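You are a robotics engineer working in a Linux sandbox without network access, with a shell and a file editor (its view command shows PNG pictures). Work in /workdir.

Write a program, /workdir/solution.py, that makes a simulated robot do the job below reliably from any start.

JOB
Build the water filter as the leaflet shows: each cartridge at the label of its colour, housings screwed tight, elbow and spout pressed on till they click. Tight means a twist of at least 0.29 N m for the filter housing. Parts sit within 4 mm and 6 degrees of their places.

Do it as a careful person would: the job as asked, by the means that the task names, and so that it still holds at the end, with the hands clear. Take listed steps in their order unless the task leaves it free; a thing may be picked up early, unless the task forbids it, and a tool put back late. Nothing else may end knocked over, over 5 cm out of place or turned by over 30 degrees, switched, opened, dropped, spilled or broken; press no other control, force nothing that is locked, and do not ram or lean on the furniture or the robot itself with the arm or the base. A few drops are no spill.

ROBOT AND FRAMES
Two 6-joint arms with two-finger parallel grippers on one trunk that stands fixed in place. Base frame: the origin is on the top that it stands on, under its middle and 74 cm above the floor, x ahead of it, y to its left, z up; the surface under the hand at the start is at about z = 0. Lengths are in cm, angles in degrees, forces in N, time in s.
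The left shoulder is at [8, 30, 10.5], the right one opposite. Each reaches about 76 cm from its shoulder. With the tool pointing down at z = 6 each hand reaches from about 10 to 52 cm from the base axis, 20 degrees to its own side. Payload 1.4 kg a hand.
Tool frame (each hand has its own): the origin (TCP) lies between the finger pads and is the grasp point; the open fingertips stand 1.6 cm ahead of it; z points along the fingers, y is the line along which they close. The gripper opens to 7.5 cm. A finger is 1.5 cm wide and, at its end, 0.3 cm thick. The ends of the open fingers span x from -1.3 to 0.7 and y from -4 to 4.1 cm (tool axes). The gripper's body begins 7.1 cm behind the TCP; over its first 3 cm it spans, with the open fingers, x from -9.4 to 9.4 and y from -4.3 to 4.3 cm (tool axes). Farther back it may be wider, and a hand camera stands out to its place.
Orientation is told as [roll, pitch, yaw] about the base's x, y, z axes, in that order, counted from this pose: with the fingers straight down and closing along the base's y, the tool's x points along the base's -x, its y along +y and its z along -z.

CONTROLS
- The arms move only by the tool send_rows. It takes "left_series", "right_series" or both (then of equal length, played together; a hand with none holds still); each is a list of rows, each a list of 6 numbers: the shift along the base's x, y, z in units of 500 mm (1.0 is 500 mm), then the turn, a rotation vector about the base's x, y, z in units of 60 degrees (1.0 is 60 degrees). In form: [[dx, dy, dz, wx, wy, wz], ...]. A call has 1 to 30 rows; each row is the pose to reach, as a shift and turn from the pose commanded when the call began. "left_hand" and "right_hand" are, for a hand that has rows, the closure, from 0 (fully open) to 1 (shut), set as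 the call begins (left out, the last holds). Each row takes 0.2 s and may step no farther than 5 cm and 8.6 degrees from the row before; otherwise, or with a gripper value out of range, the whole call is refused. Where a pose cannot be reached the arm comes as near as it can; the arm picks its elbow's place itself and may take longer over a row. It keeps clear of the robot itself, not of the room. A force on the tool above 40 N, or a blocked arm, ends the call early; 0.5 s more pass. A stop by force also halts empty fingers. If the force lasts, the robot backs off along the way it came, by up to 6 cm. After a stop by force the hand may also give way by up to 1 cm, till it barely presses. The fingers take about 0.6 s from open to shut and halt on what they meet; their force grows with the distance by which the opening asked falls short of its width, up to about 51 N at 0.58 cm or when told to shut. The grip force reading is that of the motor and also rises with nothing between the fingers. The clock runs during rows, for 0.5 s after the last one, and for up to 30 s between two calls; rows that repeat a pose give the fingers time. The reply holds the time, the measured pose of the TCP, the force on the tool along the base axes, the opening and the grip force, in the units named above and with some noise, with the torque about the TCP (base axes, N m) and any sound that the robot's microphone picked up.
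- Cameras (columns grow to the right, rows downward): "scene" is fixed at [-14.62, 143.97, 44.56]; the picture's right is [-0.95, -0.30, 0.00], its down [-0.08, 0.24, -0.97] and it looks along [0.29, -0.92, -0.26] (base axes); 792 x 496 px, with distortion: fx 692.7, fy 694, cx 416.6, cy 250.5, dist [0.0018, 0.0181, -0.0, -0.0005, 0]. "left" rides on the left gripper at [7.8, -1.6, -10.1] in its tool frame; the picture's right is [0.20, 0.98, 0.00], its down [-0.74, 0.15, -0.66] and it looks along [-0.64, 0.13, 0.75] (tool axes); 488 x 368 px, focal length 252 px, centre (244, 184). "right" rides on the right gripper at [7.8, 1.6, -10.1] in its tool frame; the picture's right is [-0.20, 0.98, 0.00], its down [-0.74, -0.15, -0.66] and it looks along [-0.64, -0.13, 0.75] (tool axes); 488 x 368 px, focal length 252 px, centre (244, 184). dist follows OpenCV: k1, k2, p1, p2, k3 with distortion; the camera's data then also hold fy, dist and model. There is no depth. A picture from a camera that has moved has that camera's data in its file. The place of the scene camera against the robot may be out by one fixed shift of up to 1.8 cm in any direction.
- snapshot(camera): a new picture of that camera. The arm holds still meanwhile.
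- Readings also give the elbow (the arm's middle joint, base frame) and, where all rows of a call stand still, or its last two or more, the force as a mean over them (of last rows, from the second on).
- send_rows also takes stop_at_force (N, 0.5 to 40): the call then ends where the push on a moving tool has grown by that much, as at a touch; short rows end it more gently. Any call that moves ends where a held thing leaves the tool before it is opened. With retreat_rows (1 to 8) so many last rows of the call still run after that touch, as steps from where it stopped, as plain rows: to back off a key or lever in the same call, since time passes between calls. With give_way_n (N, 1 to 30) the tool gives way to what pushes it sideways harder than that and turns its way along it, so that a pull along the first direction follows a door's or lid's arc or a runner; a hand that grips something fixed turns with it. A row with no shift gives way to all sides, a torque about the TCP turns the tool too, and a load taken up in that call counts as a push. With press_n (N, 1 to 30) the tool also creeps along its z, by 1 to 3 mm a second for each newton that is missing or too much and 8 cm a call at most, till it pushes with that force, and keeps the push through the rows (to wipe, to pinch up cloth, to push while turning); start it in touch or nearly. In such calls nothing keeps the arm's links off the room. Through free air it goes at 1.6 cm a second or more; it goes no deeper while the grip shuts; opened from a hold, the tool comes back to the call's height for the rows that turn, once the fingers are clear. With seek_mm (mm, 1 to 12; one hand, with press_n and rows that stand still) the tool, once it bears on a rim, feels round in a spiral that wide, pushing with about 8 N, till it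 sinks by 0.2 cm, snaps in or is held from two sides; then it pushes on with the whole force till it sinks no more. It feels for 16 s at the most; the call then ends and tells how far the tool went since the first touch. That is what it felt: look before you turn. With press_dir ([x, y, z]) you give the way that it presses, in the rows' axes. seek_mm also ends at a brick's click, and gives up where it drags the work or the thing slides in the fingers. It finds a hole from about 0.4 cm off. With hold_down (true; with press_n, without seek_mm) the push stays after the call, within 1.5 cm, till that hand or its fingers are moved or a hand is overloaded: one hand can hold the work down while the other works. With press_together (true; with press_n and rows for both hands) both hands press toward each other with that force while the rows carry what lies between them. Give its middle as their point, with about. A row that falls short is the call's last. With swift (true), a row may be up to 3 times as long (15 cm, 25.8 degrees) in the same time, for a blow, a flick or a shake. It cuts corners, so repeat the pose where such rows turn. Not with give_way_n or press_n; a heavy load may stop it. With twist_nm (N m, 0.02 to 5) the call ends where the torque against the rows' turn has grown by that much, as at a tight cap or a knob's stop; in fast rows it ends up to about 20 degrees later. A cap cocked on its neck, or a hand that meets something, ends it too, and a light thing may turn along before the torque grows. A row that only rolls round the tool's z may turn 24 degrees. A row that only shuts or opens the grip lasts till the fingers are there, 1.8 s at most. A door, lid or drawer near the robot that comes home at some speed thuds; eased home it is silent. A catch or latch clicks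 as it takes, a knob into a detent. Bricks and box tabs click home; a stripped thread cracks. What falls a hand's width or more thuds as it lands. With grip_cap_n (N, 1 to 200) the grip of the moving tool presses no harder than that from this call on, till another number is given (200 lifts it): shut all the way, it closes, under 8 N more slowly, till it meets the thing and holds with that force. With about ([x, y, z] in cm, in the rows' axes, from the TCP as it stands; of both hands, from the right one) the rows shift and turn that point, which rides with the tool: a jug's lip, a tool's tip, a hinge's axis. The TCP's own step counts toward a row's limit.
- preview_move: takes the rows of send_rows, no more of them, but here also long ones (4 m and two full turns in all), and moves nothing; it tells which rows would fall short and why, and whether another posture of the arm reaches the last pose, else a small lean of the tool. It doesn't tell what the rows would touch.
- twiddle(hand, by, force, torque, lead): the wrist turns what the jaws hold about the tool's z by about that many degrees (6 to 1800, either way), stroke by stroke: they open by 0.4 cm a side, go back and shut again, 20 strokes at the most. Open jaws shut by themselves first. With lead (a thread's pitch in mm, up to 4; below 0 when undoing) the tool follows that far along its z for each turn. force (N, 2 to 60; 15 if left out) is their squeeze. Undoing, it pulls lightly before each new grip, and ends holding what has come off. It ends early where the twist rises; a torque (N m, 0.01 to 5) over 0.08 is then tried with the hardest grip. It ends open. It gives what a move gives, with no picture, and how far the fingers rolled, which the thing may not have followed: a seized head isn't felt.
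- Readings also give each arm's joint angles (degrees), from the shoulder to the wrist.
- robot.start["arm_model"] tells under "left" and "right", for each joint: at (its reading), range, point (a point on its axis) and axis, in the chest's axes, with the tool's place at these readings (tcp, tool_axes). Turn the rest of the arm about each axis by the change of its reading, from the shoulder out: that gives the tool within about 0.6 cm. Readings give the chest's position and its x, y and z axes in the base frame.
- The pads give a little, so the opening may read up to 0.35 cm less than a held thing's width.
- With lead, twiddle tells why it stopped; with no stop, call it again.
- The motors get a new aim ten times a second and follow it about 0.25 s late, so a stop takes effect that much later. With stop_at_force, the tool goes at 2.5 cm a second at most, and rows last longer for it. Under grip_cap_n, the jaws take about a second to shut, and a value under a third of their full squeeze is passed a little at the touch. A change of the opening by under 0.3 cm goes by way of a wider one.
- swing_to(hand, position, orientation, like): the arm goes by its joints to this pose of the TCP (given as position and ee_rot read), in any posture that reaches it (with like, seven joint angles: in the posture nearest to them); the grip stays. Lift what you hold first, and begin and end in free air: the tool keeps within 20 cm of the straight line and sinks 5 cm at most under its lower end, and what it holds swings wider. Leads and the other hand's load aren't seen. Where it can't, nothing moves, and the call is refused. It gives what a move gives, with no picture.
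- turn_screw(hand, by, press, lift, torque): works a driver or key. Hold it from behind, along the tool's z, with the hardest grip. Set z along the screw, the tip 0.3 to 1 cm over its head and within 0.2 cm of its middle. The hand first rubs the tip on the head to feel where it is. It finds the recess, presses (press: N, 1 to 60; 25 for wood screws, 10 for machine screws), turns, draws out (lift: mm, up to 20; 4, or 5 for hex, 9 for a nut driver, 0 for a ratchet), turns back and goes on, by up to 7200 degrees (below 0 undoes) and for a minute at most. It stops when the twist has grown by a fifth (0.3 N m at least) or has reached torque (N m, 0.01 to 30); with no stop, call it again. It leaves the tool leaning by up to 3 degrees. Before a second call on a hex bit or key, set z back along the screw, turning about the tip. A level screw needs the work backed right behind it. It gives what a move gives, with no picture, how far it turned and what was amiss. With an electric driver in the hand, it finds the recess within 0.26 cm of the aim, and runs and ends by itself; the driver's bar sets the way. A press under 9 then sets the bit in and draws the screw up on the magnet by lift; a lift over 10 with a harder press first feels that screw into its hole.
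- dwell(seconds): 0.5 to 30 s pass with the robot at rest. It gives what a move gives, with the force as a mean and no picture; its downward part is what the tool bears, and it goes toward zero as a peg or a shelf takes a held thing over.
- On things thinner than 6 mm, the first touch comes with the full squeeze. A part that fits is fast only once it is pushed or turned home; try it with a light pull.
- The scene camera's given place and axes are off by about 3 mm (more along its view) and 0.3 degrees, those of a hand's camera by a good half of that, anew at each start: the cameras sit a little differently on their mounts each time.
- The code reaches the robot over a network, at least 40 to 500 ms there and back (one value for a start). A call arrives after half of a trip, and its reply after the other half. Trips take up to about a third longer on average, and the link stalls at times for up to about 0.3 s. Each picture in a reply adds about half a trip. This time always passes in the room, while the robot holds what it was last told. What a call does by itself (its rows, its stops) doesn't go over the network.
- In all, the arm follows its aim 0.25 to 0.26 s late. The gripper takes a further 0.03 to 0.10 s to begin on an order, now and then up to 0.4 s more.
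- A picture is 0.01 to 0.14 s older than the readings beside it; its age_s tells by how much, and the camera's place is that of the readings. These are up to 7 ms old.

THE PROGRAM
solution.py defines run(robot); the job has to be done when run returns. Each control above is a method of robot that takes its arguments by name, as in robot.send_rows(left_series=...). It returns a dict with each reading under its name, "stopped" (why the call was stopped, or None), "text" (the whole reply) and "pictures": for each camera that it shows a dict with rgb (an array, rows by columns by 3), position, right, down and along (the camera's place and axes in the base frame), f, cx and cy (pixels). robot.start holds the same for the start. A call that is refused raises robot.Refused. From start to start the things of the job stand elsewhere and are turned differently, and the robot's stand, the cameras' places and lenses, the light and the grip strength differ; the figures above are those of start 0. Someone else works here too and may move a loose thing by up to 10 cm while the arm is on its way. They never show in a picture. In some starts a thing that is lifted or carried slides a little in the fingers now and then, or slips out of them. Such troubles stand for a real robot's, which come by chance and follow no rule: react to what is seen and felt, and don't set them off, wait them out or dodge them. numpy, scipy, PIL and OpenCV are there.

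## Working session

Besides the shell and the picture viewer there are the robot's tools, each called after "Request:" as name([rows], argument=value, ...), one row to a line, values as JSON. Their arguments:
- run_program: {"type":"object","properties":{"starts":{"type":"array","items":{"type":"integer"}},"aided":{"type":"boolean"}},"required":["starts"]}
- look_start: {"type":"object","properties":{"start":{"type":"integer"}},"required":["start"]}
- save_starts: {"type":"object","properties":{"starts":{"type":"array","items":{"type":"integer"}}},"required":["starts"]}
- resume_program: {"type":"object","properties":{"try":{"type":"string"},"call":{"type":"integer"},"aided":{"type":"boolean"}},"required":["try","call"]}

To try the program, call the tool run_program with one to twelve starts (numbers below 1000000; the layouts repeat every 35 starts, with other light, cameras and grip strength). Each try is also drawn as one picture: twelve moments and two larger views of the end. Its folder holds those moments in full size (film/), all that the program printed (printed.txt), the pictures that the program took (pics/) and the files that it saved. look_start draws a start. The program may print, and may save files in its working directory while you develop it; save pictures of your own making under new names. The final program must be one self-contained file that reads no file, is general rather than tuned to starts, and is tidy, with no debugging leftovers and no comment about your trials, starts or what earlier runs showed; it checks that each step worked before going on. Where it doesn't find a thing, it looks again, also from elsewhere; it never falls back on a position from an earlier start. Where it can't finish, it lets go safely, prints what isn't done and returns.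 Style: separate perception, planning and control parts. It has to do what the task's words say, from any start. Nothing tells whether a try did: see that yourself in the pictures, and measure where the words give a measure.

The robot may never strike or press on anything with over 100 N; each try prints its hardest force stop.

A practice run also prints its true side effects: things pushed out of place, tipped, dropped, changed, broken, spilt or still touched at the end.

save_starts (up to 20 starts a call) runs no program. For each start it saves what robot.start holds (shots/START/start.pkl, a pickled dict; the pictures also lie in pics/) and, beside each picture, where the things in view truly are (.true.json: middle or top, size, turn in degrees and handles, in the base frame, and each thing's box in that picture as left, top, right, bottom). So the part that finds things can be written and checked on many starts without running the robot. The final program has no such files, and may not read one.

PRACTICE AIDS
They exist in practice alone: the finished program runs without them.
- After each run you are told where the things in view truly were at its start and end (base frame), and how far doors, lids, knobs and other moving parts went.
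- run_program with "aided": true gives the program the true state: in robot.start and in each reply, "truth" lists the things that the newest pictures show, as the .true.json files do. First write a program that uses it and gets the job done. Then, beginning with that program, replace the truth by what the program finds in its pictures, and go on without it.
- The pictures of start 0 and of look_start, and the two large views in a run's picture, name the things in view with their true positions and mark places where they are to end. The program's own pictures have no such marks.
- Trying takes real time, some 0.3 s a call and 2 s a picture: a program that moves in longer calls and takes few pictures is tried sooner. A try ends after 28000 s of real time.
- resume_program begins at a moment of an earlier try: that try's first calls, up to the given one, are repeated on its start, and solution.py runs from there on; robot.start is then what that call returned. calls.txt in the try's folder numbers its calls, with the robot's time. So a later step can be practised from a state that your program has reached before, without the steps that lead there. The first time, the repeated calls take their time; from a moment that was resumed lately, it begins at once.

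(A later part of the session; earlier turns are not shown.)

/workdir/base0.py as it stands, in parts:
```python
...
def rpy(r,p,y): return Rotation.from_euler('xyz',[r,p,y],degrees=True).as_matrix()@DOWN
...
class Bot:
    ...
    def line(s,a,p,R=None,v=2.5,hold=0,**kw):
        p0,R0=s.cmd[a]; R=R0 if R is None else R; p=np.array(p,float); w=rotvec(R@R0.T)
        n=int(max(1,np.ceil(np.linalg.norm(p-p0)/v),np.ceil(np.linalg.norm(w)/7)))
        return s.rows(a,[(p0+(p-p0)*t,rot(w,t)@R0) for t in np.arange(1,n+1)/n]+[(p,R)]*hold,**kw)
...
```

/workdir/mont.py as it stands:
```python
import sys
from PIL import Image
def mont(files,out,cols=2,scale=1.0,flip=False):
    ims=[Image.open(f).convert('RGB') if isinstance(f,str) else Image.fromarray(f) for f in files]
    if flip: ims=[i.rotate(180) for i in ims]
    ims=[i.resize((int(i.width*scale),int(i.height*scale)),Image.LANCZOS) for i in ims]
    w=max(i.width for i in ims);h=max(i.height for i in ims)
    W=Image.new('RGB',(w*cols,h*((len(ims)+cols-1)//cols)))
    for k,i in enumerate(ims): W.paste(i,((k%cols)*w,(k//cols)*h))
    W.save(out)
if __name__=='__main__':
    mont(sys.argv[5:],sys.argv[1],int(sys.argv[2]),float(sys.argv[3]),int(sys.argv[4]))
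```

Request:
run_program(starts=[0,2,10,21], aided=true)

```text
start 0: the program ran to its end; ended at 102 s after 83 calls; force stops 0; side effects: none; picture: runs/004_start0/film.png
truly, at the start (base frame, cm): filter manifold middle [33.5, 16.0, 4.1], turned -90.0 degrees; housing seal middle [25.5, 39.5, 1.7], turned -90.0 degrees; cartridge washer middle [45.0, 23.5, 1.6], turned -90.0 degrees; cream filter cartridge middle [32.8, 55.4, 4.7], turned 103.0 degrees; centring cap middle [12.3, 20.2, 0.9], turned 179.0 degrees; housing seal middle [35.0, 39.5, 1.7], turned -90.0 degrees; cartridge washer middle [45.0, 16.0, 1.6], turned -90.0 degrees; black filter cartridge middle [41.7, 63.4, 1.9], turned 0.0 degrees; centring cap middle [29.3, -21.7, 1.6], turned 90.0 degrees; housing seal middle [44.5, 39.5, 1.7], turned -90.0 degrees; cartridge washer middle [45.0, 8.5, 1.6], turned -90.0 degrees; orange filter cartridge middle [25.7, 56.6, 4.7], turned -173.0 degrees; centring cap middle [49.6, -9.5, 1.6], turned 101.0 degrees; filter housing middle [17.3, -8.6, 6.1], turned -75.0 degrees; filter housing middle [30.6, -7.7, 6.4], turned 26.0 degrees; filter housing middle [46.7, -18.2, 6.4], turned -147.0 degrees
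truly, at the end (base frame, cm): filter manifold middle [33.5, 16.0, 4.1], turned -90.0 degrees; housing seal middle [25.5, 39.5, 1.7], turned -90.0 degrees; cartridge washer middle [45.0, 23.5, 1.6], turned -90.0 degrees; cream filter cartridge middle [32.8, 55.4, 4.7], turned 103.0 degrees; centring cap middle [12.3, 20.2, 0.9], turned 179.0 degrees; housing seal middle [35.0, 39.5, 1.7], turned -90.0 degrees; cartridge washer middle [45.0, 16.0, 1.6], turned -90.0 degrees; black filter cartridge middle [41.7, 63.4, 1.9], turned 0.0 degrees; centring cap middle [29.3, -21.7, 1.6], turned 90.0 degrees; housing seal middle [44.5, 39.5, 1.7], turned -90.0 degrees; cartridge washer middle [45.0, 8.5, 1.6], turned -90.0 degrees; orange filter cartridge middle [25.7, 56.6, 4.7], turned -173.0 degrees; centring cap middle [49.6, -9.5, 1.6], turned 101.0 degrees; filter housing middle [17.3, -8.6, 6.1], turned -75.0 degrees; filter housing middle [30.6, -7.7, 6.4], turned 26.0 degrees; filter housing middle [46.7, -18.2, 6.4], turned -147.0 degrees
21.4 -37.6  89.7] F [3.7, 8.6, 2.0] T [0.0, -0.05, -0.03] w 0.0 37.5 q [67.2, 36.9, 0.0, 65.2, 28.4, 68.1, -54.3] []
 t 85.9 p [30.31 21.65 14.15] err [-4.57 20.15 -3.06] [ 35.7 -12.2  65.1] F [-2.9, -3.3, -0.2] T [0.0, -0.02, -0.06] w 0.0 37.7 q [54.4, 60.7, 0.0, 18.8, 79.6, 38.7, -98.0] []
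 t 88.5 p [21.34 22.72 14.76] err [-4.4  20.4  -3.45] [  9.7 -37.1  65. ] F [1.0, 4.5, 0.2] T [-0.07, -0.01, 0.07] w 0.0 37.7 q [76.8, 22.5, 0.0, 89.5, 12.3, 91.0, -35.5] []
 t 89.8 p [22.25 24.59 14.8 ] err [-4.44 20.18 -2.56] [  6.  -37.3  65.7] F [-1.1, -4.3, -1.9] T [0.06, -0.07, 0.07] w 0.0 38.0 q [78.5, 30.7, 0.0, 75.2, 21.7, 101.4, -24.1] []
 t 91.2 p [23.44 24.07 15.71] err [-4.73 20.35 -2.38] [ 15.5 -33.4  65.6] F [-1.3, -3.3, -1.7] T [0.07, -0.03, -0.03] w 0.0 38.1 q [74.2, 30.9, 0.0, 70.8, 28.1, 89.8, -29.1] []
 t 92.7 p [19.31 24.41 13.2 ] err [-4.49 20.5  -3.47] [ -7.  -39.7  64.2] F [0.0, 6.0, 0.2] T [-0.07, 0.0, 0.03] w 0.0 38.0 q [85.0, 29.6, 0.0, 84.3, 11.2, 114.7, -23.3] []
 t 94.9 p [25.02 26.66 15.41] err [-4.68 20.27 -2.52] [ 24.5 -30.4  64.5] F [-1.7, -2.8, -0.7] T [0.02, -0.04, -0.05] w 0.0 37.8 q [68.1, 35.0, 0.0, 68.5, 24.5, 66.2, -52.9] []
 t 96.3 p [22.83 29.02 15.48] err [-1.65 16.63 -2.19] [  7.2 -37.1  85.9] F [0.1, -0.8, -0.2] T [-0.05, 0.0, 0.06] w 0.0 38.0 q [75.0, 38.9, 0.0, 61.6, 25.5, 83.9, -38.6] []
 t 98.6 p [28.96 22.72 14.66] err [-6.47 20.91 -2.04] [ 25.7 -11.1  53.1] F [-1.3, -2.4, -0.2] T [-0.03, 0.0, -0.06] w 0.0 37.6 q [56.8, 60.8, 0.0, 17.2, 76.3, 41.1, -83.8] []
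STOP time: 102.0
left_position: [24.94, 29.77, 28.01]
left_ee_rot: [0.2, -31.8, 0.1]
left_ft_force: [0.4, -0.1, -0.2]
left_ft_torque: [0.01, 0.0, 0.02]
left_width: 0.01
left_gripper_force: 39.6
left_joint angles: [1.2, -25.1, 0.0, 88.5, 84.8, 90.9, 1.1]
left_elbow: [-3.01, 29.99, 34.55]
right_position: [21.14, -7.18, 25.1]
right_ee_rot: [-27.3, -45.1, 79.3]
right_ft_force: [-0.2, 0.6, -0.5]
right_ft_torque: [-0.03, -0.01, 0.0]
right_width: 0.0
right_gripper_force: 38.0
right_joint angles: [69.7, -28.5, 0.0, 109.1, 51.3, 110.3, -7.2]
right_elbow: [2.38, -39.85, 33.66]
right joints allow a turn about the tool's z of: [130.0, -110.0]
the right forearm leant on something, up to 23 N
chest position: [0.0, 0.02, 10.48]
chest axes: [[1.0, 0.0, 0.0], [0.0, 1.0, 0.0], [0.0, 0.0, 1.0]]
hardest press of base, trunk or arm so far: 35 N
stops so far: 2
stopped in row 14 (right hand): the arm was blocked (forearm on something outside); the commanded pose is now the measured one

start 2: the program ran to its end; ended at 109 s after 83 calls; force stops 0; side effects: none; picture: runs/004_start2/film.png
truly, at the start (base frame, cm): filter manifold middle [24.5, 15.1, 4.1], turned 117.0 degrees; housing seal middle [25.5, 39.5, 1.7], turned -90.0 degrees; cartridge washer middle [45.0, 23.5, 1.6], turned -90.0 degrees; cream filter cartridge middle [23.4, 62.0, 1.9], turned 0.0 degrees; centring cap middle [25.6, -8.1, 1.6], turned 144.0 degrees; housing seal middle [35.0, 39.5, 1.7], turned -90.0 degrees; cartridge washer middle [45.0, 16.0, 1.6], turned -90.0 degrees; black filter cartridge middle [44.8, 55.9, 4.7], turned -109.0 degrees; centring cap middle [23.4, -21.2, 1.6], turned 128.0 degrees; housing seal middle [44.5, 39.5, 1.7], turned -90.0 degrees; cartridge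 washer middle [45.0, 8.5, 1.6], turned -90.0 degrees; orange filter cartridge middle [27.8, 51.7, 4.7], turned 73.0 degrees; centring cap middle [42.6, -22.7, 1.6], turned -16.0 degrees; filter housing middle [11.9, -10.7, 5.7], turned -175.0 degrees; filter housing middle [34.2, -10.8, 6.4], turned 14.0 degrees; filter housing middle [44.5, -14.0, 6.4], turned -90.0 degrees
truly, at the end (base frame, cm): filter manifold middle [24.5, 15.1, 4.1], turned 117.0 degrees; housing seal middle [25.5, 39.5, 1.7], turned -90.0 degrees; cartridge washer middle [45.0, 23.5, 1.6], turned -90.0 degrees; cream filter cartridge middle [23.4, 62.0, 1.9], turned 0.0 degrees; centring cap middle [25.6, -8.1, 1.6], turned 144.0 degrees; housing seal middle [35.0, 39.5, 1.7], turned -90.0 degrees; cartridge washer middle [45.0, 16.0, 1.6], turned -90.0 degrees; black filter cartridge middle [44.8, 55.9, 4.7], turned -109.0 degrees; centring cap middle [23.4, -21.2, 1.6], turned 128.0 degrees; housing seal middle [44.5, 39.5, 1.7], turned -90.0 degrees; cartridge washer middle [45.0, 8.5, 1.6], turned -90.0 degrees; orange filter cartridge middle [27.8, 51.7, 4.7], turned 73.0 degrees; centring cap middle [42.6, -22.7, 1.6], turned -16.0 degrees; filter housing middle [11.9, -10.7, 5.7], turned -175.0 degrees; filter housing middle [34.2, -10.8, 6.4], turned 14.0 degrees; filter housing middle [44.5, -14.0, 6.4], turned -90.0 degrees
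, -2.0] T [0.04, 0.0, -0.02] w 0.01 38.5 q [78.8, 50.8, 0.0, 43.9, 30.8, 65.4, -49.8] []
 t 94.7 p [14.89 34.74 14.99] err [-5.84 29.24 -3.26] [ 31.1 -28.5  74.9] F [0.1, -1.6, 0.6] T [-0.04, 0.02, -0.01] w 0.01 38.7 q [78.8, 50.9, 0.0, 43.7, 30.9, 65.6, -49.8] []
 t 96.0 p [14.88 34.67 14.92] err [-14.82  29.53  -2.46] [ 31.7 -13.9  22.1] F [-1.8, -6.7, -1.7] T [0.03, -0.04, -0.06] w 0.01 39.1 q [78.7, 50.9, 0.0, 43.6, 31.2, 65.2, -49.8] []
 t 97.5 p [14.78 35.05 15.02] err [-13.97  25.98  -2.11] [ 32.2 -12.9  18.2] F [-0.6, -8.0, -0.9] T [0.04, 0.02, -0.01] w 0.01 38.1 q [78.9, 52.5, 0.0, 40.5, 32.6, 65.3, -50.0] []
 t 98.8 p [14.83 35.04 15.03] err [-8.08 29.41 -2.19] [ 35.4 -36.   95.6] F [-1.0, -6.3, -1.4] T [0.02, -0.03, -0.04] w 0.01 38.6 q [78.9, 52.5, 0.0, 40.5, 32.6, 65.3, -50.0] []
 t 100.2 p [14.83 35.05 15.03] err [-10.16  31.95  -2.11] [ 36.7 -27.   73.6] F [-2.4, -4.9, -0.8] T [0.03, -0.01, 0.02] w 0.01 38.6 q [78.9, 52.5, 0.0, 40.5, 32.6, 65.2, -50.0] []
 t 101.6 p [14.83 35.05 15.04] err [-5.74 27.   -4.25] [ 36.1 -26.1  70.5] F [-2.0, -5.8, -2.2] T [0.05, 0.01, -0.03] w 0.01 38.7 q [78.9, 52.5, 0.0, 40.5, 32.6, 65.2, -50.1] []
 t 102.9 p [15.18 34.8  13.5 ] err [-7.43 29.55 -3.98] [ 32.1 -37.   98.7] F [0.3, 1.9, -0.5] T [0.05, -0.02, 0.05] w 0.01 38.9 q [79.0, 52.3, 0.0, 43.3, 31.0, 67.4, -48.0] []
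 t 104.8 p [13.87 30.66 13.15] err [-7.5  29.86 -3.52] [ 25.  -43.7  97.8] F [0.7, 4.9, 1.6] T [-0.02, -0.01, -0.06] w 0.01 38.6 q [78.0, 35.7, 0.0, 77.1, 11.4, 59.8, -65.6] []
STOP time: 108.7
left_position: [25.03, 30.11, 28.05]
left_ee_rot: [0.1, -31.9, 0.2]
left_ft_force: [-0.4, 0.0, -0.9]
left_ft_torque: [-0.02, 0.0, -0.01]
left_width: 0.01
left_gripper_force: 37.0
left_joint angles: [-0.3, -25.0, 0.0, 88.4, 84.7, 90.0, -0.1]
left_elbow: [-3.19, 30.19, 34.22]
right_position: [18.5, 1.02, 24.83]
right_ee_rot: [-55.0, -35.6, 138.1]
right_ft_force: [0.0, 0.0, 0.2]
right_ft_torque: [-0.08, 0.0, 0.01]
right_width: 0.01
right_gripper_force: 38.3
right_joint angles: [76.0, -29.6, 0.0, 121.6, 25.9, 95.1, -46.2]
right_elbow: [3.21, -40.74, 33.61]
right joints allow a turn about the tool's z of: [170.0, -70.0]
the right upper arm leant on something, up to 33 N
chest position: [-0.0, 0.0, 10.51]
chest axes: [[1.0, 0.0, 0.0], [0.0, 1.0, 0.0], [0.0, 0.0, 1.0]]
hardest press of base, trunk or arm so far: 31 N
stops so far: 2
stopped in row 14 (right hand): the arm was blocked (upper arm on something outside); the commanded pose is now the measured one

start 10: the program ran to its end; ended at 107 s after 84 calls; force stops 1, the hardest at 46 N; side effects: none; picture: runs/004_start10/film.png
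truly, at the start (base frame, cm): filter manifold middle [15.6, 12.4, 3.8], turned -178.0 degrees; housing seal middle [25.5, 29.5, 1.7], turned -90.0 degrees; cartridge washer middle [45.0, 13.5, 1.6], turned -90.0 degrees; cream filter cartridge middle [34.1, 53.4, 1.9], turned -174.0 degrees; centring cap middle [40.0, 5.3, 1.6], turned 1.0 degrees; housing seal middle [35.0, 29.5, 1.7], turned -90.0 degrees; cartridge washer middle [45.0, 6.0, 1.6], turned -90.0 degrees; black filter cartridge middle [49.3, 52.6, 1.9], turned 174.0 degrees; centring cap middle [42.5, -33.3, 1.6], turned 6.0 degrees; housing seal middle [44.5, 29.5, 1.7], turned -90.0 degrees; cartridge washer middle [45.0, -1.5, 1.6], turned -90.0 degrees; orange filter cartridge middle [29.2, 41.2, 4.7], turned -90.0 degrees; centring cap middle [9.5, -12.2, 0.9], turned 166.0 degrees; filter housing middle [27.1, -28.5, 6.4], turned -162.0 degrees; filter housing middle [35.4, -20.1, 6.4], turned 71.0 degrees; filter housing middle [44.8, -20.3, 6.4], turned -93.0 degrees
truly, at the end (base frame, cm): filter manifold middle [15.6, 12.4, 3.8], turned -178.0 degrees; housing seal middle [25.5, 29.5, 1.7], turned -90.0 degrees; cartridge washer middle [45.0, 13.5, 1.6], turned -90.0 degrees; cream filter cartridge middle [34.1, 53.4, 1.9], turned -174.0 degrees; centring cap middle [40.0, 5.3, 1.6], turned 1.0 degrees; housing seal middle [35.0, 29.5, 1.7], turned -90.0 degrees; cartridge washer middle [45.0, 6.0, 1.6], turned -90.0 degrees; black filter cartridge middle [49.3, 52.6, 1.9], turned 174.0 degrees; centring cap middle [42.5, -33.3, 1.6], turned 6.0 degrees; housing seal middle [44.5, 29.5, 1.7], turned -90.0 degrees; cartridge washer middle [45.0, -1.5, 1.6], turned -90.0 degrees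; orange filter cartridge middle [29.2, 41.2, 4.7], turned -90.0 degrees; centring cap middle [9.5, -12.2, 0.9], turned 166.0 degrees; filter housing middle [27.1, -28.5, 6.4], turned -162.0 degrees; filter housing middle [35.4, -20.1, 6.4], turned 71.0 degrees; filter housing middle [44.8, -20.3, 6.4], turned -93.0 degrees
e measured one
 t 74.1 p [ 31.58 -48.86  25.8 ] err [4.87 6.01 0.23] [ 1.2 -0.1 15.1] F [1.7, -0.1, 2.2] T [0.1, 0.01, 0.08] w 0.0 0.0 q [-21.7, -1.0, 0.0, 79.9, 87.1, 103.5, -101.5] []
 t 78.3 p [ 38.4  -23.63  23.36] err [ 2.03 -4.81 -2.21] [-30.1 -10.7  56.4] F [-3.5, -0.9, -2.9] T [-0.03, 0.02, 0.04] w 0.0 0.1 q [7.8, 11.5, 0.0, 66.0, 87.3, 93.2, 40.2] []
 t 85.2 p [25.7  -3.9  16.25] err [  6.05 -10.32  -0.83] [25.3 -9.2 10. ] F [-3.1, -1.3, -3.4] T [-0.04, -0.06, -0.06] w 0.0 0.0 q [37.7, -1.7, 0.0, 103.2, 70.5, 46.5, -117.4] []
 t 87.4 p [29.13 -7.55 16.06] err [  6.03 -10.09  -0.82] [ 13.7 -23.1  11. ] F [1.4, 0.5, -0.8] T [0.02, -0.02, 0.05] w 0.0 0.0 q [37.2, -17.8, 0.0, 119.6, 42.8, 62.7, -71.9] []
 t 88.8 p [34.7  -8.72 15.87] err [  5.82 -10.17  -0.72] [ 17.4 -21.9   8.3] F [-3.0, 0.0, -1.5] T [-0.02, -0.05, -0.03] w 0.0 0.0 q [23.5, -4.4, 0.0, 109.4, 50.6, 47.2, -93.9] []
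 t 90.0 p [33.23 -7.35 15.9 ] err [  6.01 -10.06  -0.86] [ 17.8 -20.6   9.9] F [-1.1, -1.4, -2.0] T [0.1, 0.0, 0.02] w 0.0 0.1 q [28.4, -5.7, 0.0, 109.7, 50.1, 51.2, -90.4] []
 t 91.7 p [26.31 -6.67 15.94] err [  5.98 -10.11  -0.81] [  5.7 -25.3  12.5] F [1.2, 0.5, 0.2] T [0.01, 0.0, 0.05] w 0.0 0.0 q [52.0, -21.3, 0.0, 122.0, 39.4, 84.6, -47.5] []
 t 93.7 p [26.8  -6.39 16.26] err [  5.84 -10.25  -0.77] [ 18.7 -19.3  11. ] F [-2.0, 0.1, -0.8] T [-0.03, -0.03, -0.05] w 0.0 0.1 q [38.9, -16.0, 0.0, 116.6, 50.7, 57.3, -85.1] []
 t 95.5 p [25.84 -6.03 18.06] err [  5.89 -10.25  -0.7 ] [  9.9 -23.3  15.1] F [-0.3, -2.4, -1.6] T [0.09, 0.02, 0.04] w 0.0 0.1 q [53.8, -16.7, 0.0, 112.0, 50.1, 84.2, -54.3] []
 t 97.3 p [32.43 -5.17 15.81] err [  5.61 -10.32  -0.77] [ 17.9 -19.4  12. ] F [-3.2, -1.4, -1.8] T [-0.06, -0.04, -0.07] w 0.0 0.0 q [35.2, -4.0, 0.0, 106.9, 50.5, 58.2, -88.1] []
 t 98.6 p [27.21 -3.89 16.28] err [ 6.02 -9.98 -0.73] [ 17.2 -18.3  14.5] F [2.4, 1.4, 1.6] T [0.01, 0.05, 0.02] w 0.0 0.2 q [47.1, -10.5, 0.0, 110.8, 50.2, 68.0, -77.1] []
 t 99.8 p [29.06 -3.79 17.19] err [  5.73 -10.17  -0.76] [ 16.8 -18.3  15.6] F [-2.2, -0.2, -2.5] T [0.07, 0.02, 0.06] w 0.0 0.1 q [46.3, -6.6, 0.0, 104.8, 53.7, 70.7, -78.8] []
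 t 101.4 p [33.7  -8.36 16.25] err [  6.05 -10.13  -0.4 ] [ 19.3 -20.8   8.4] F [-0.5, -0.2, 0.8] T [-0.07, 0.02, -0.02] w 0.0 0.0 q [23.9, -3.8, 0.0, 107.6, 55.4, 45.4, -99.8] []
 t 103.6 p [25.84 -8.26 17.19] err [  5.93 -10.17  -0.77] [  2.7 -26.3  12. ] F [1.5, 0.8, 0.1] T [-0.06, 0.02, 0.02] w 0.0 0.1 q [53.2, -24.7, 0.0, 121.6, 42.0, 89.9, -41.1] []

start 21: the program ran to its end; ended at 104 s after 83 calls; force stops 0; side effects: none; picture: runs/004_start21/film.png
truly, at the start (base frame, cm): filter manifold middle [28.5, 11.0, 4.1], turned -90.0 degrees; housing seal middle [20.5, 34.5, 1.7], turned -90.0 degrees; cartridge washer middle [40.0, 18.5, 1.6], turned -90.0 degrees; cream filter cartridge middle [36.6, 58.7, 1.9], turned 0.0 degrees; centring cap middle [16.4, 7.1, 1.6], turned 86.0 degrees; housing seal middle [30.0, 34.5, 1.7], turned -90.0 degrees; cartridge washer middle [40.0, 11.0, 1.6], turned -90.0 degrees; black filter cartridge middle [52.0, 39.1, 1.9], turned 95.0 degrees; centring cap middle [43.0, -28.1, 1.6], turned 20.0 degrees; housing seal middle [39.5, 34.5, 1.7], turned -90.0 degrees; cartridge washer middle [40.0, 3.5, 1.6], turned -90.0 degrees; orange filter cartridge middle [28.5, 57.4, 1.9], turned -2.0 degrees; centring cap middle [18.8, -2.5, 1.6], turned 60.0 degrees; filter housing middle [13.2, -21.3, 6.2], turned -82.0 degrees; filter housing middle [23.4, -22.0, 6.4], turned -65.0 degrees; filter housing middle [41.8, -17.6, 6.4], turned -55.0 degrees
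truly, at the end (base frame, cm): filter manifold middle [28.5, 11.0, 4.1], turned -90.0 degrees; housing seal middle [20.5, 34.5, 1.7], turned -90.0 degrees; cartridge washer middle [40.0, 18.5, 1.6], turned -90.0 degrees; cream filter cartridge middle [36.6, 58.7, 1.9], turned 0.0 degrees; centring cap middle [16.4, 7.1, 1.6], turned 86.0 degrees; housing seal middle [30.0, 34.5, 1.7], turned -90.0 degrees; cartridge washer middle [40.0, 11.0, 1.6], turned -90.0 degrees; black filter cartridge middle [52.0, 39.1, 1.9], turned 95.0 degrees; centring cap middle [43.0, -28.1, 1.6], turned 20.0 degrees; housing seal middle [39.5, 34.5, 1.7], turned -90.0 degrees; cartridge washer middle [40.0, 3.5, 1.6], turned -90.0 degrees; orange filter cartridge middle [28.5, 57.4, 1.9], turned -2.0 degrees; centring cap middle [18.8, -2.5, 1.6], turned 60.0 degrees; filter housing middle [13.2, -21.3, 6.2], turned -82.0 degrees; filter housing middle [23.4, -22.0, 6.4], turned -65.0 degrees; filter housing middle [41.8, -17.6, 6.4], turned -55.0 degrees
 87.4, 92.2, -65.1] []
 t 69.4 p [ 30.2  -27.75  23.94] err [ 3.49 27.12 -1.63] [18.8 -8.3 24.7] F [2.7, 1.0, 4.1] T [0.0, 0.0, -0.07] w 0.01 45.6 q [16.4, -11.7, 0.0, 89.3, 87.7, 91.9, -69.5] []
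 t 73.3 p [36.75 -3.95 21.45] err [ 0.38 14.87 -4.12] [-55.2 -19.5  62.2] F [1.4, 0.4, 0.9] T [-0.05, 0.01, 0.0] w 0.01 45.6 q [49.3, 25.5, 0.0, 54.2, 87.7, 125.3, 66.7] []
 t 77.5 p [23.62 17.06 14.15] err [ 0.47 14.92 -3.78] [  2.  -46.7  70.9] F [-1.0, -0.6, 1.6] T [-0.04, 0.01, -0.07] w 0.01 45.3 q [76.6, 14.9, 0.0, 100.9, 11.6, 101.5, -43.7] []
 t 80.2 p [30.88 15.96 12.78] err [ 0.16 14.96 -4.16] [ 41.7 -29.4  68.3] F [-4.0, -1.6, -1.0] T [0.02, -0.05, -0.05] w 0.01 45.4 q [49.1, 30.2, 0.0, 80.9, 42.4, 35.5, -115.6] []
 t 82.9 p [23.17 13.87 13.77] err [ 0.22 14.8  -4.48] [  0.6 -45.7  72.6] F [-1.1, -2.7, -1.1] T [0.0, 0.03, 0.04] w 0.01 44.8 q [76.5, 9.4, 0.0, 107.5, 12.3, 102.2, -42.8] []
 t 85.5 p [30.46 13.04 12.48] err [ 0.16 15.02 -4.22] [ 40.2 -28.4  69.7] F [-3.3, -1.9, -0.8] T [-0.05, -0.03, -0.02] w 0.01 45.1 q [47.9, 24.4, 0.0, 88.9, 41.4, 37.7, -115.0] []
 t 88.2 p [23.5  21.24 14.64] err [ 0.33 15.08 -4.01] [  3.  -45.   72.8] F [0.0, -5.9, -2.6] T [0.07, 0.01, 0.05] w 0.01 45.3 q [77.9, 25.1, 0.0, 84.1, 20.9, 102.6, -40.5] []
 t 90.8 p [31.18 13.69 12.65] err [-1.   15.75 -3.97] [ 41.  -25.1  57.8] F [-5.6, -2.9, -1.4] T [-0.03, -0.03, -0.05] w 0.01 45.1 q [46.6, 28.7, 0.0, 82.9, 46.2, 33.4, -117.5] []
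 t 93.1 p [25.04 21.7  12.72] err [-1.03 15.48 -4.19] [ 15.4 -37.9  63.6] F [-0.6, -4.3, -2.2] T [-0.03, -0.01, -0.02] w 0.01 45.5 q [72.2, 26.0, 0.0, 85.8, 19.1, 86.2, -51.3] []
 t 94.4 p [22.94 21.19 11.66] err [-0.8  15.81 -4.95] [  4.3 -44.9  60. ] F [1.3, 4.3, 0.6] T [-0.04, 0.0, 0.07] w 0.01 45.6 q [77.5, 22.4, 0.0, 98.3, 4.2, 97.8, -46.6] []
 t 95.9 p [25.87 16.33 13.21] err [-0.83 15.97 -4.43] [ 21.4 -35.6  62.4] F [0.1, 2.1, -0.6] T [0.05, 0.0, -0.01] w 0.01 44.6 q [65.9, 14.9, 0.0, 100.2, 16.4, 74.4, -61.7] []
 t 97.7 p [22.31 17.68 15.51] err [-0.89 15.66 -3.94] [  3.3 -39.6  64.2] F [-0.1, -2.4, -1.4] T [-0.03, -0.02, 0.01] w 0.01 45.3 q [78.9, 21.0, 0.0, 84.5, 29.9, 106.3, -30.3] []
 t 99.0 p [23.9  20.89 12.66] err [-1.2  15.84 -3.88] [  1.3 -39.   65.1] F [-1.4, -6.1, -2.3] T [0.03, -0.01, 0.03] w 0.01 45.3 q [78.2, 32.0, 0.0, 73.7, 31.9, 108.5, -25.8] []
 t 100.7 p [19.09 11.4  12.24] err [-0.95 15.92 -4.49] [ -7.7 -49.6  55.3] F [0.8, 2.8, -0.1] T [-0.03, 0.03, -0.02] w 0.01 45.4 q [85.0, 1.9, 0.0, 127.8, -9.5, 114.1, -41.1] []
```

```bash
cd /workdir; ls runs
```

```text
003_start0
004_start0
004_start10
004_start2
004_start21
```

```bash
cd /workdir; ls -l --time-style=full-iso runs/004*/{solution.py,film.png,data.pkl} | awk '{print $7,$9}'; for s in 0 2 10 21; do echo == $s; grep -E "STOP|right_pos|right_joint|right_elbow|leant|stopped|hardest|touch" runs/004_start$s/printed.txt | head -7; done
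```

```text
13:49:44.227464165 runs/004_start0/data.pkl
00:00:00.000000000 runs/004_start0/film.png
13:47:05.808992119 runs/004_start0/solution.py
13:49:49.919464437 runs/004_start10/data.pkl
00:00:00.000000000 runs/004_start10/film.png
13:47:06.097688179 runs/004_start10/solution.py
13:49:51.983464536 runs/004_start2/data.pkl
00:00:00.000000000 runs/004_start2/film.png
13:47:06.667132807 runs/004_start2/solution.py
13:49:53.699464618 runs/004_start21/data.pkl
00:00:00.000000000 runs/004_start21/film.png
13:47:10.634942850 runs/004_start21/solution.py
== 0
STOP time: 63.2
right_position: [21.74, -39.1, 23.49]
right_joint angles: [-30.5, -24.3, 0.0, 97.6, 83.8, 89.2, -0.8]
right_elbow: [-1.73, -25.36, 34.81]
the right forearm leant on something, up to 39 N
hardest press of base, trunk or arm so far: 35 N
stopped in row 8 (right hand): the arm was blocked (forearm on something outside); the commanded pose is now the measured one
== 2
STOP time: 69.3
right_position: [21.62, -38.83, 23.52]
right_joint angles: [-32.6, -24.7, 0.0, 97.8, 84.1, 86.0, -2.1]
right_elbow: [-1.42, -25.24, 34.6]
the right forearm leant on something, up to 35 N
hardest press of base, trunk or arm so far: 31 N
stopped in row 8 (right hand): the arm was blocked (forearm on something outside); the commanded pose is now the measured one
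== 10
STOP time: 74.1
right_position: [31.58, -48.86, 25.8]
right_joint angles: [-21.7, -1.0, 0.0, 79.9, 87.1, 103.5, -101.5]
right_elbow: [7.72, -30.37, 36.97]
stops so far: 1, the hardest at 46 N
stopped in row 12 (right hand): the force on the tool passed its limit at 46 N (the readings are from after the stop); the commanded pose is now the measured one
== 21
STOP time: 60.1
right_position: [17.45, -41.87, 21.35]
right_joint angles: [-46.0, -23.8, 0.0, 101.6, 86.0, 90.0, 0.1]
right_elbow: [0.03, -24.05, 34.81]
the right forearm leant on something, up to 22 N
stopped in row 9 (right hand): the arm was blocked; the commanded pose is now the measured one
```

View /workdir/runs/004_start10/film.png

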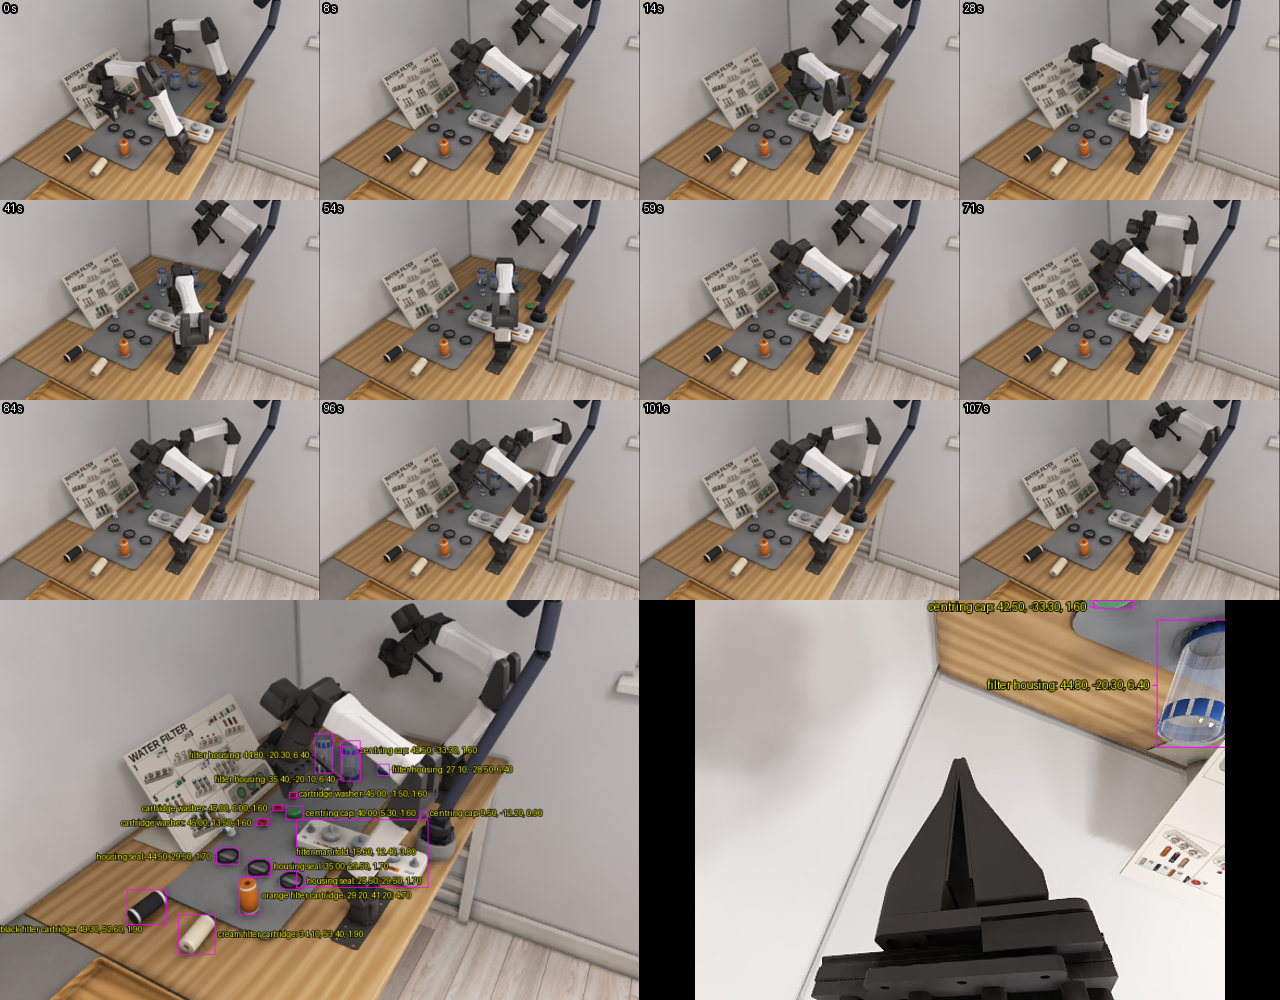

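```bash
cd /workdir; cat > geo.py <<'E'
import numpy as np, cv2, pickle, json
def project(pic,P):
    d=np.asarray(P,float)-pic['position']; z=d@pic['along']; x=d@pic['right']/z; y=d@pic['down']/z
    if pic.get('dist') is not None:
        k1,k2,p1,p2,k3=pic['dist']; r=x*x+y*y; g=1+r*(k1+r*(k2+r*k3))
        x,y=x*g+2*p1*x*y+p2*(r+2*x*x),y*g+p1*(r+2*y*y)+2*p2*x*y
    return np.stack([pic['f']*x+pic['cx'],pic.get('fy',pic['f'])*y+pic['cy']],-1),z
def ortho(pic,xr,yr,z,res):
    xs=np.arange(xr[1],xr[0],-1/res); ys=np.arange(yr[1],yr[0],-1/res)
    P=np.stack([*np.meshgrid(xs,ys,indexing='ij'),np.full((len(xs),len(ys)),z)],-1)
    uv,d=project(pic,P); uv[d<0]=-9
    return cv2.remap(pic['rgb'],uv.astype(np.float32),None,cv2.INTER_CUBIC)
def truth(s): return json.load(open(f'shots/{s}/pics/000_scene.true.json'))['things']
def start(s): return pickle.load(open(f'shots/{s}/start.pkl','rb'))
def anchor(s):
    T=truth(s); return [t for t in T if 'washer' in t['name']][0]['centre'][0],[t for t in T if 'seal' in t['name']][0]['centre'][1]-23.5
E
python3 -c "
from geo import *
from mont import mont
out=[]
for s in (1,26,22,7):
    x0,y0=anchor(s); im=ortho(start(s)['pictures']['scene'],(x0-60,x0+40),(y0-70,y0+70),0,5.5).copy()
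    for g in range(-60,41,10): cv2.line(im,(0,int((40-g)*5.5)),(2000,int((40-g)*5.5)),(255,0,255) if g==0 else (0,255,255),1); cv2.putText(im,str(g),(0,int((40-g)*5.5)),0,.4,(255,0,0))
    for g in range(-70,71,10): cv2.line(im,(int((70-g)*5.5),0),(int((70-g)*5.5),2000),(255,0,255) if g==0 else (0,255,255),1); cv2.putText(im,str(g),(int((70-g)*5.5),10),0,.4,(255,0,0))
    out.append(im)
mont(out,'v/a.png')
"
```

```text
(no output)
```

View /workdir/v/a.png

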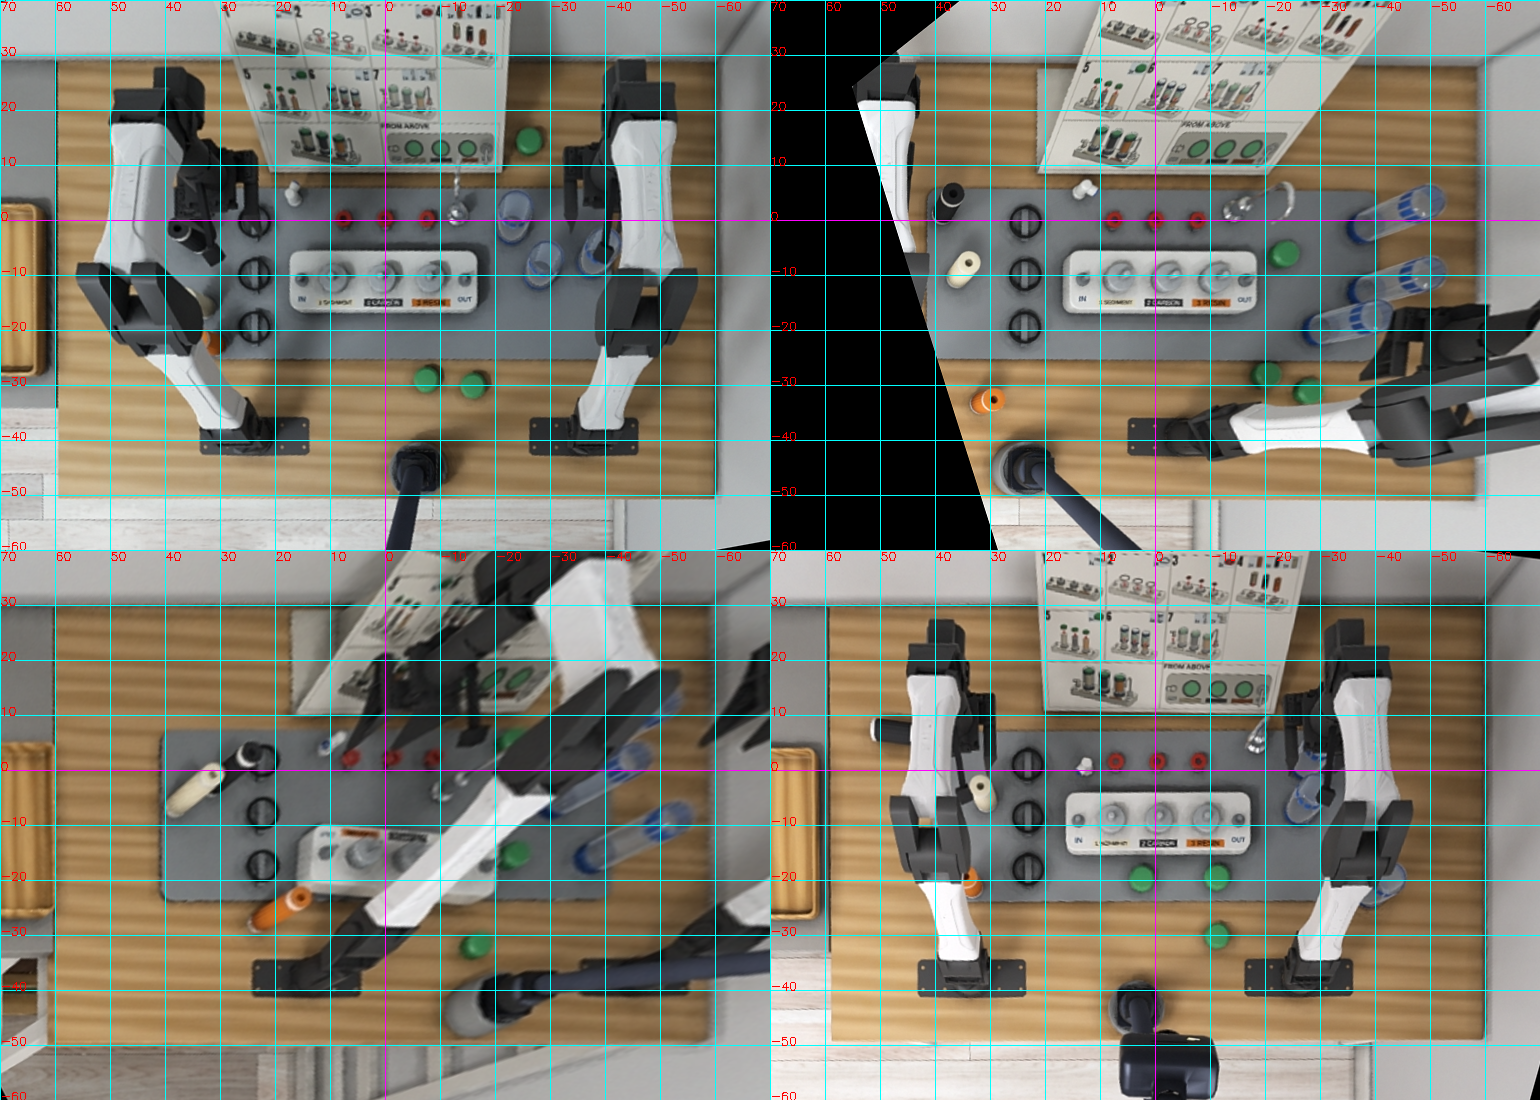

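```bash
cd /workdir
python3 -c "
from geo import *
from mont import mont
D=pickle.load(open('runs/004_start0/data.pkl','rb'))
mont([d['pic']['rgb'] for d in D[1:17]],'v/a.png',4,0.8,True)
"
```

```text
(no output)
```

View /workdir/v/a.png

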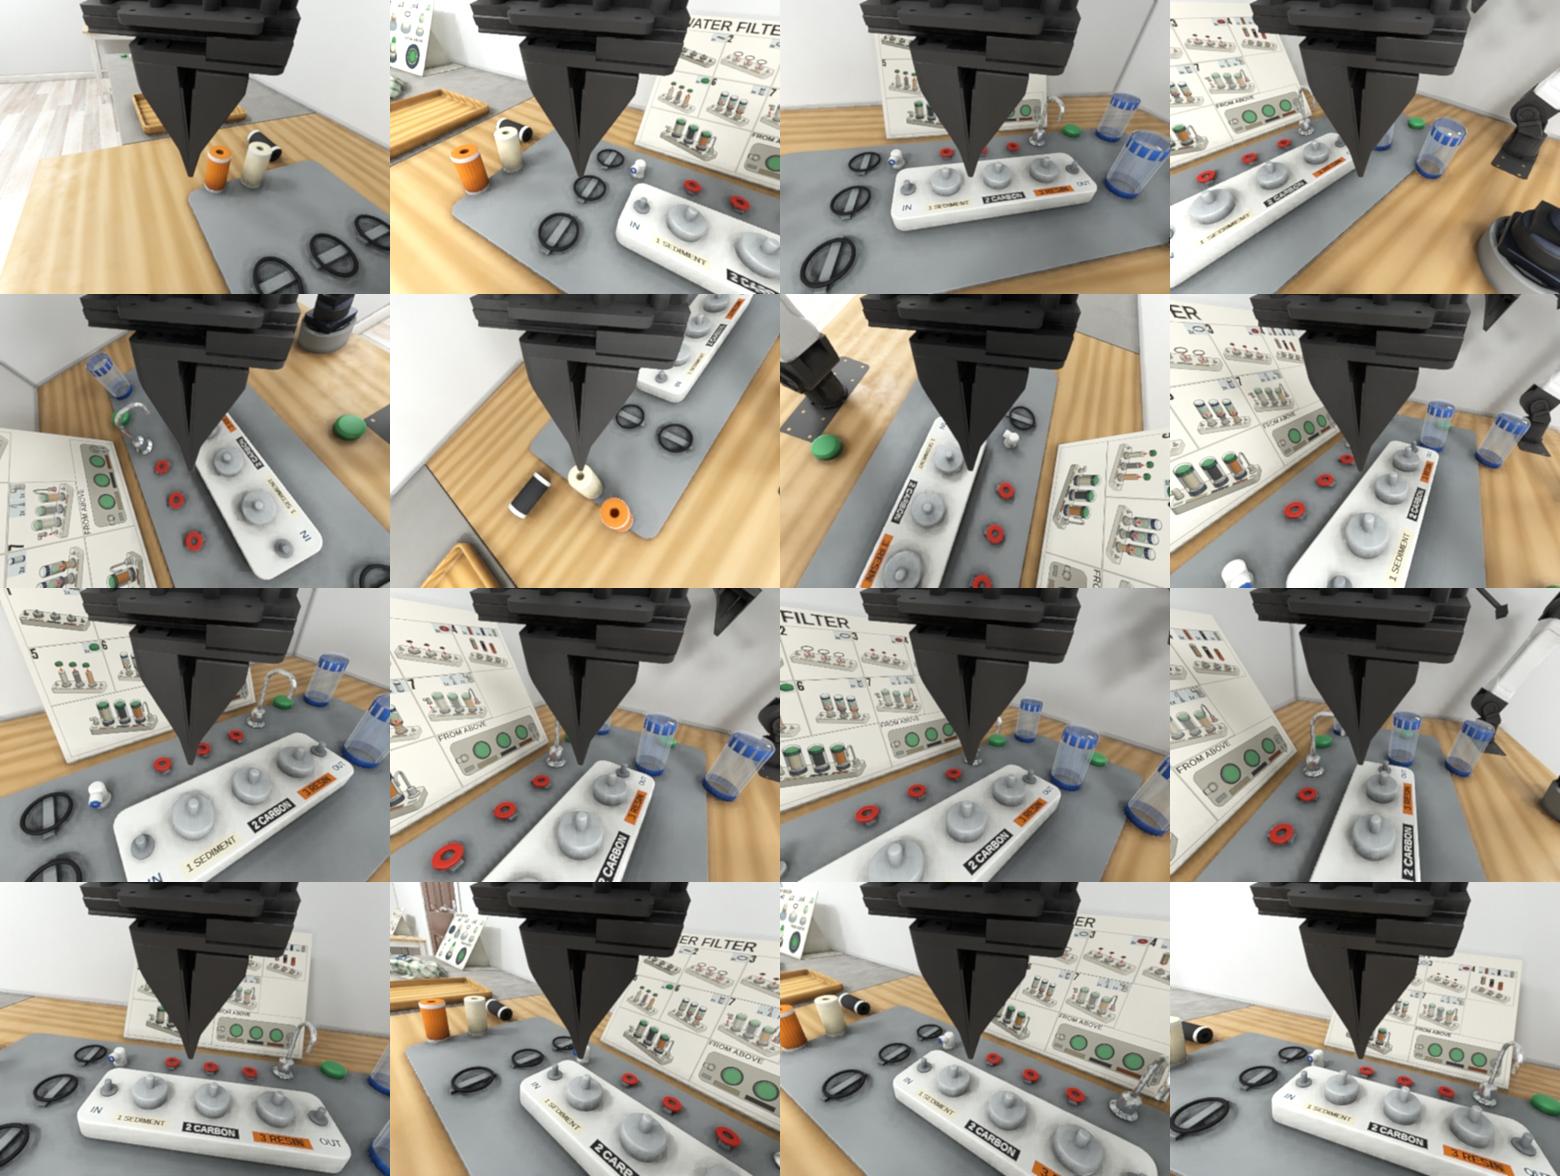

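```bash
cd /workdir; python3 -c "
from geo import *
from mont import mont
import glob
def med(L): 
    im=np.median(np.array(L),0); im=(255*(im/255)**0.55).astype(np.uint8)[120:]
    im=cv2.resize(im,None,fx=1.7,fy=1.7,interpolation=cv2.INTER_CUBIC)
    for g in range(0,488,50): cv2.line(im,(int(g*1.7),0),(int(g*1.7),999),(0,255,255),1); cv2.putText(im,str(g),(int(g*1.7),10),0,.4,(255,0,0))
    for g in range(150,368,50): cv2.line(im,(0,int((g-120)*1.7)),(999,int((g-120)*1.7)),(0,255,255),1); cv2.putText(im,str(g),(0,int((g-120)*1.7)),0,.4,(255,0,0))
    return im
D=sum([pickle.load(open(f,'rb')) for f in glob.glob('runs/004_*/data.pkl')],[])
S=[start(s) for s in range(40)]
o=[];M={}
for c in ('left','right'):
    A=[s['pictures'][c]['rgb'] for s in S]; B=[d['pic']['rgb'] for d in D if d['cam']==c and d['read'][c+'_width']<.1]
    o+=[med(A),med(B)]
    M[c,7.5]=np.percentile(np.array(A).mean(-1),80,0); M[c,0]=np.percentile(np.array(B).mean(-1),80,0)
pickle.dump(M,open('gripmask.pkl','wb'))
mont(o,'v/a.png',2)
from base0 import *
np.set_printoptions(precision=4,suppress=True)
for c in ('left','right'):
  for s in S[:3]:
    p=s['pictures'][c]; R=rpy(*s[c+'_ee_rot']); print(R.T@(p['position']-s[c+'_position']),R.T@p['right'],R.T@p['down'],R.T@p['along'])
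"
```

```text
[  7.8065  -1.6932 -10.1533] [0.2028 0.9792 0.0016] [-0.7398  0.1544 -0.6549] [-0.6416  0.1317  0.7556]
[  7.7022  -1.573  -10.1254] [0.2026 0.9792 0.0021] [-0.7385  0.1542 -0.6564] [-0.6431  0.1315  0.7544]
[  7.7612  -1.5687 -10.1528] [ 0.2013  0.9795 -0.0019] [-0.739   0.1505 -0.6566] [-0.6429  0.1335  0.7542]
[  7.7966   1.5432 -10.1483] [-0.2043  0.9789  0.0019] [-0.7392 -0.153  -0.6558] [-0.6417 -0.1355  0.7549]
[  7.7354   1.6277 -10.1302] [-0.2028  0.9792  0.0012] [-0.7381 -0.1521 -0.6573] [-0.6434 -0.1341  0.7537]
[  7.7759   1.6398 -10.0953] [-0.2047  0.9789 -0.0019] [-0.7383 -0.1556 -0.6563] [-0.6426 -0.1328  0.7545]
```

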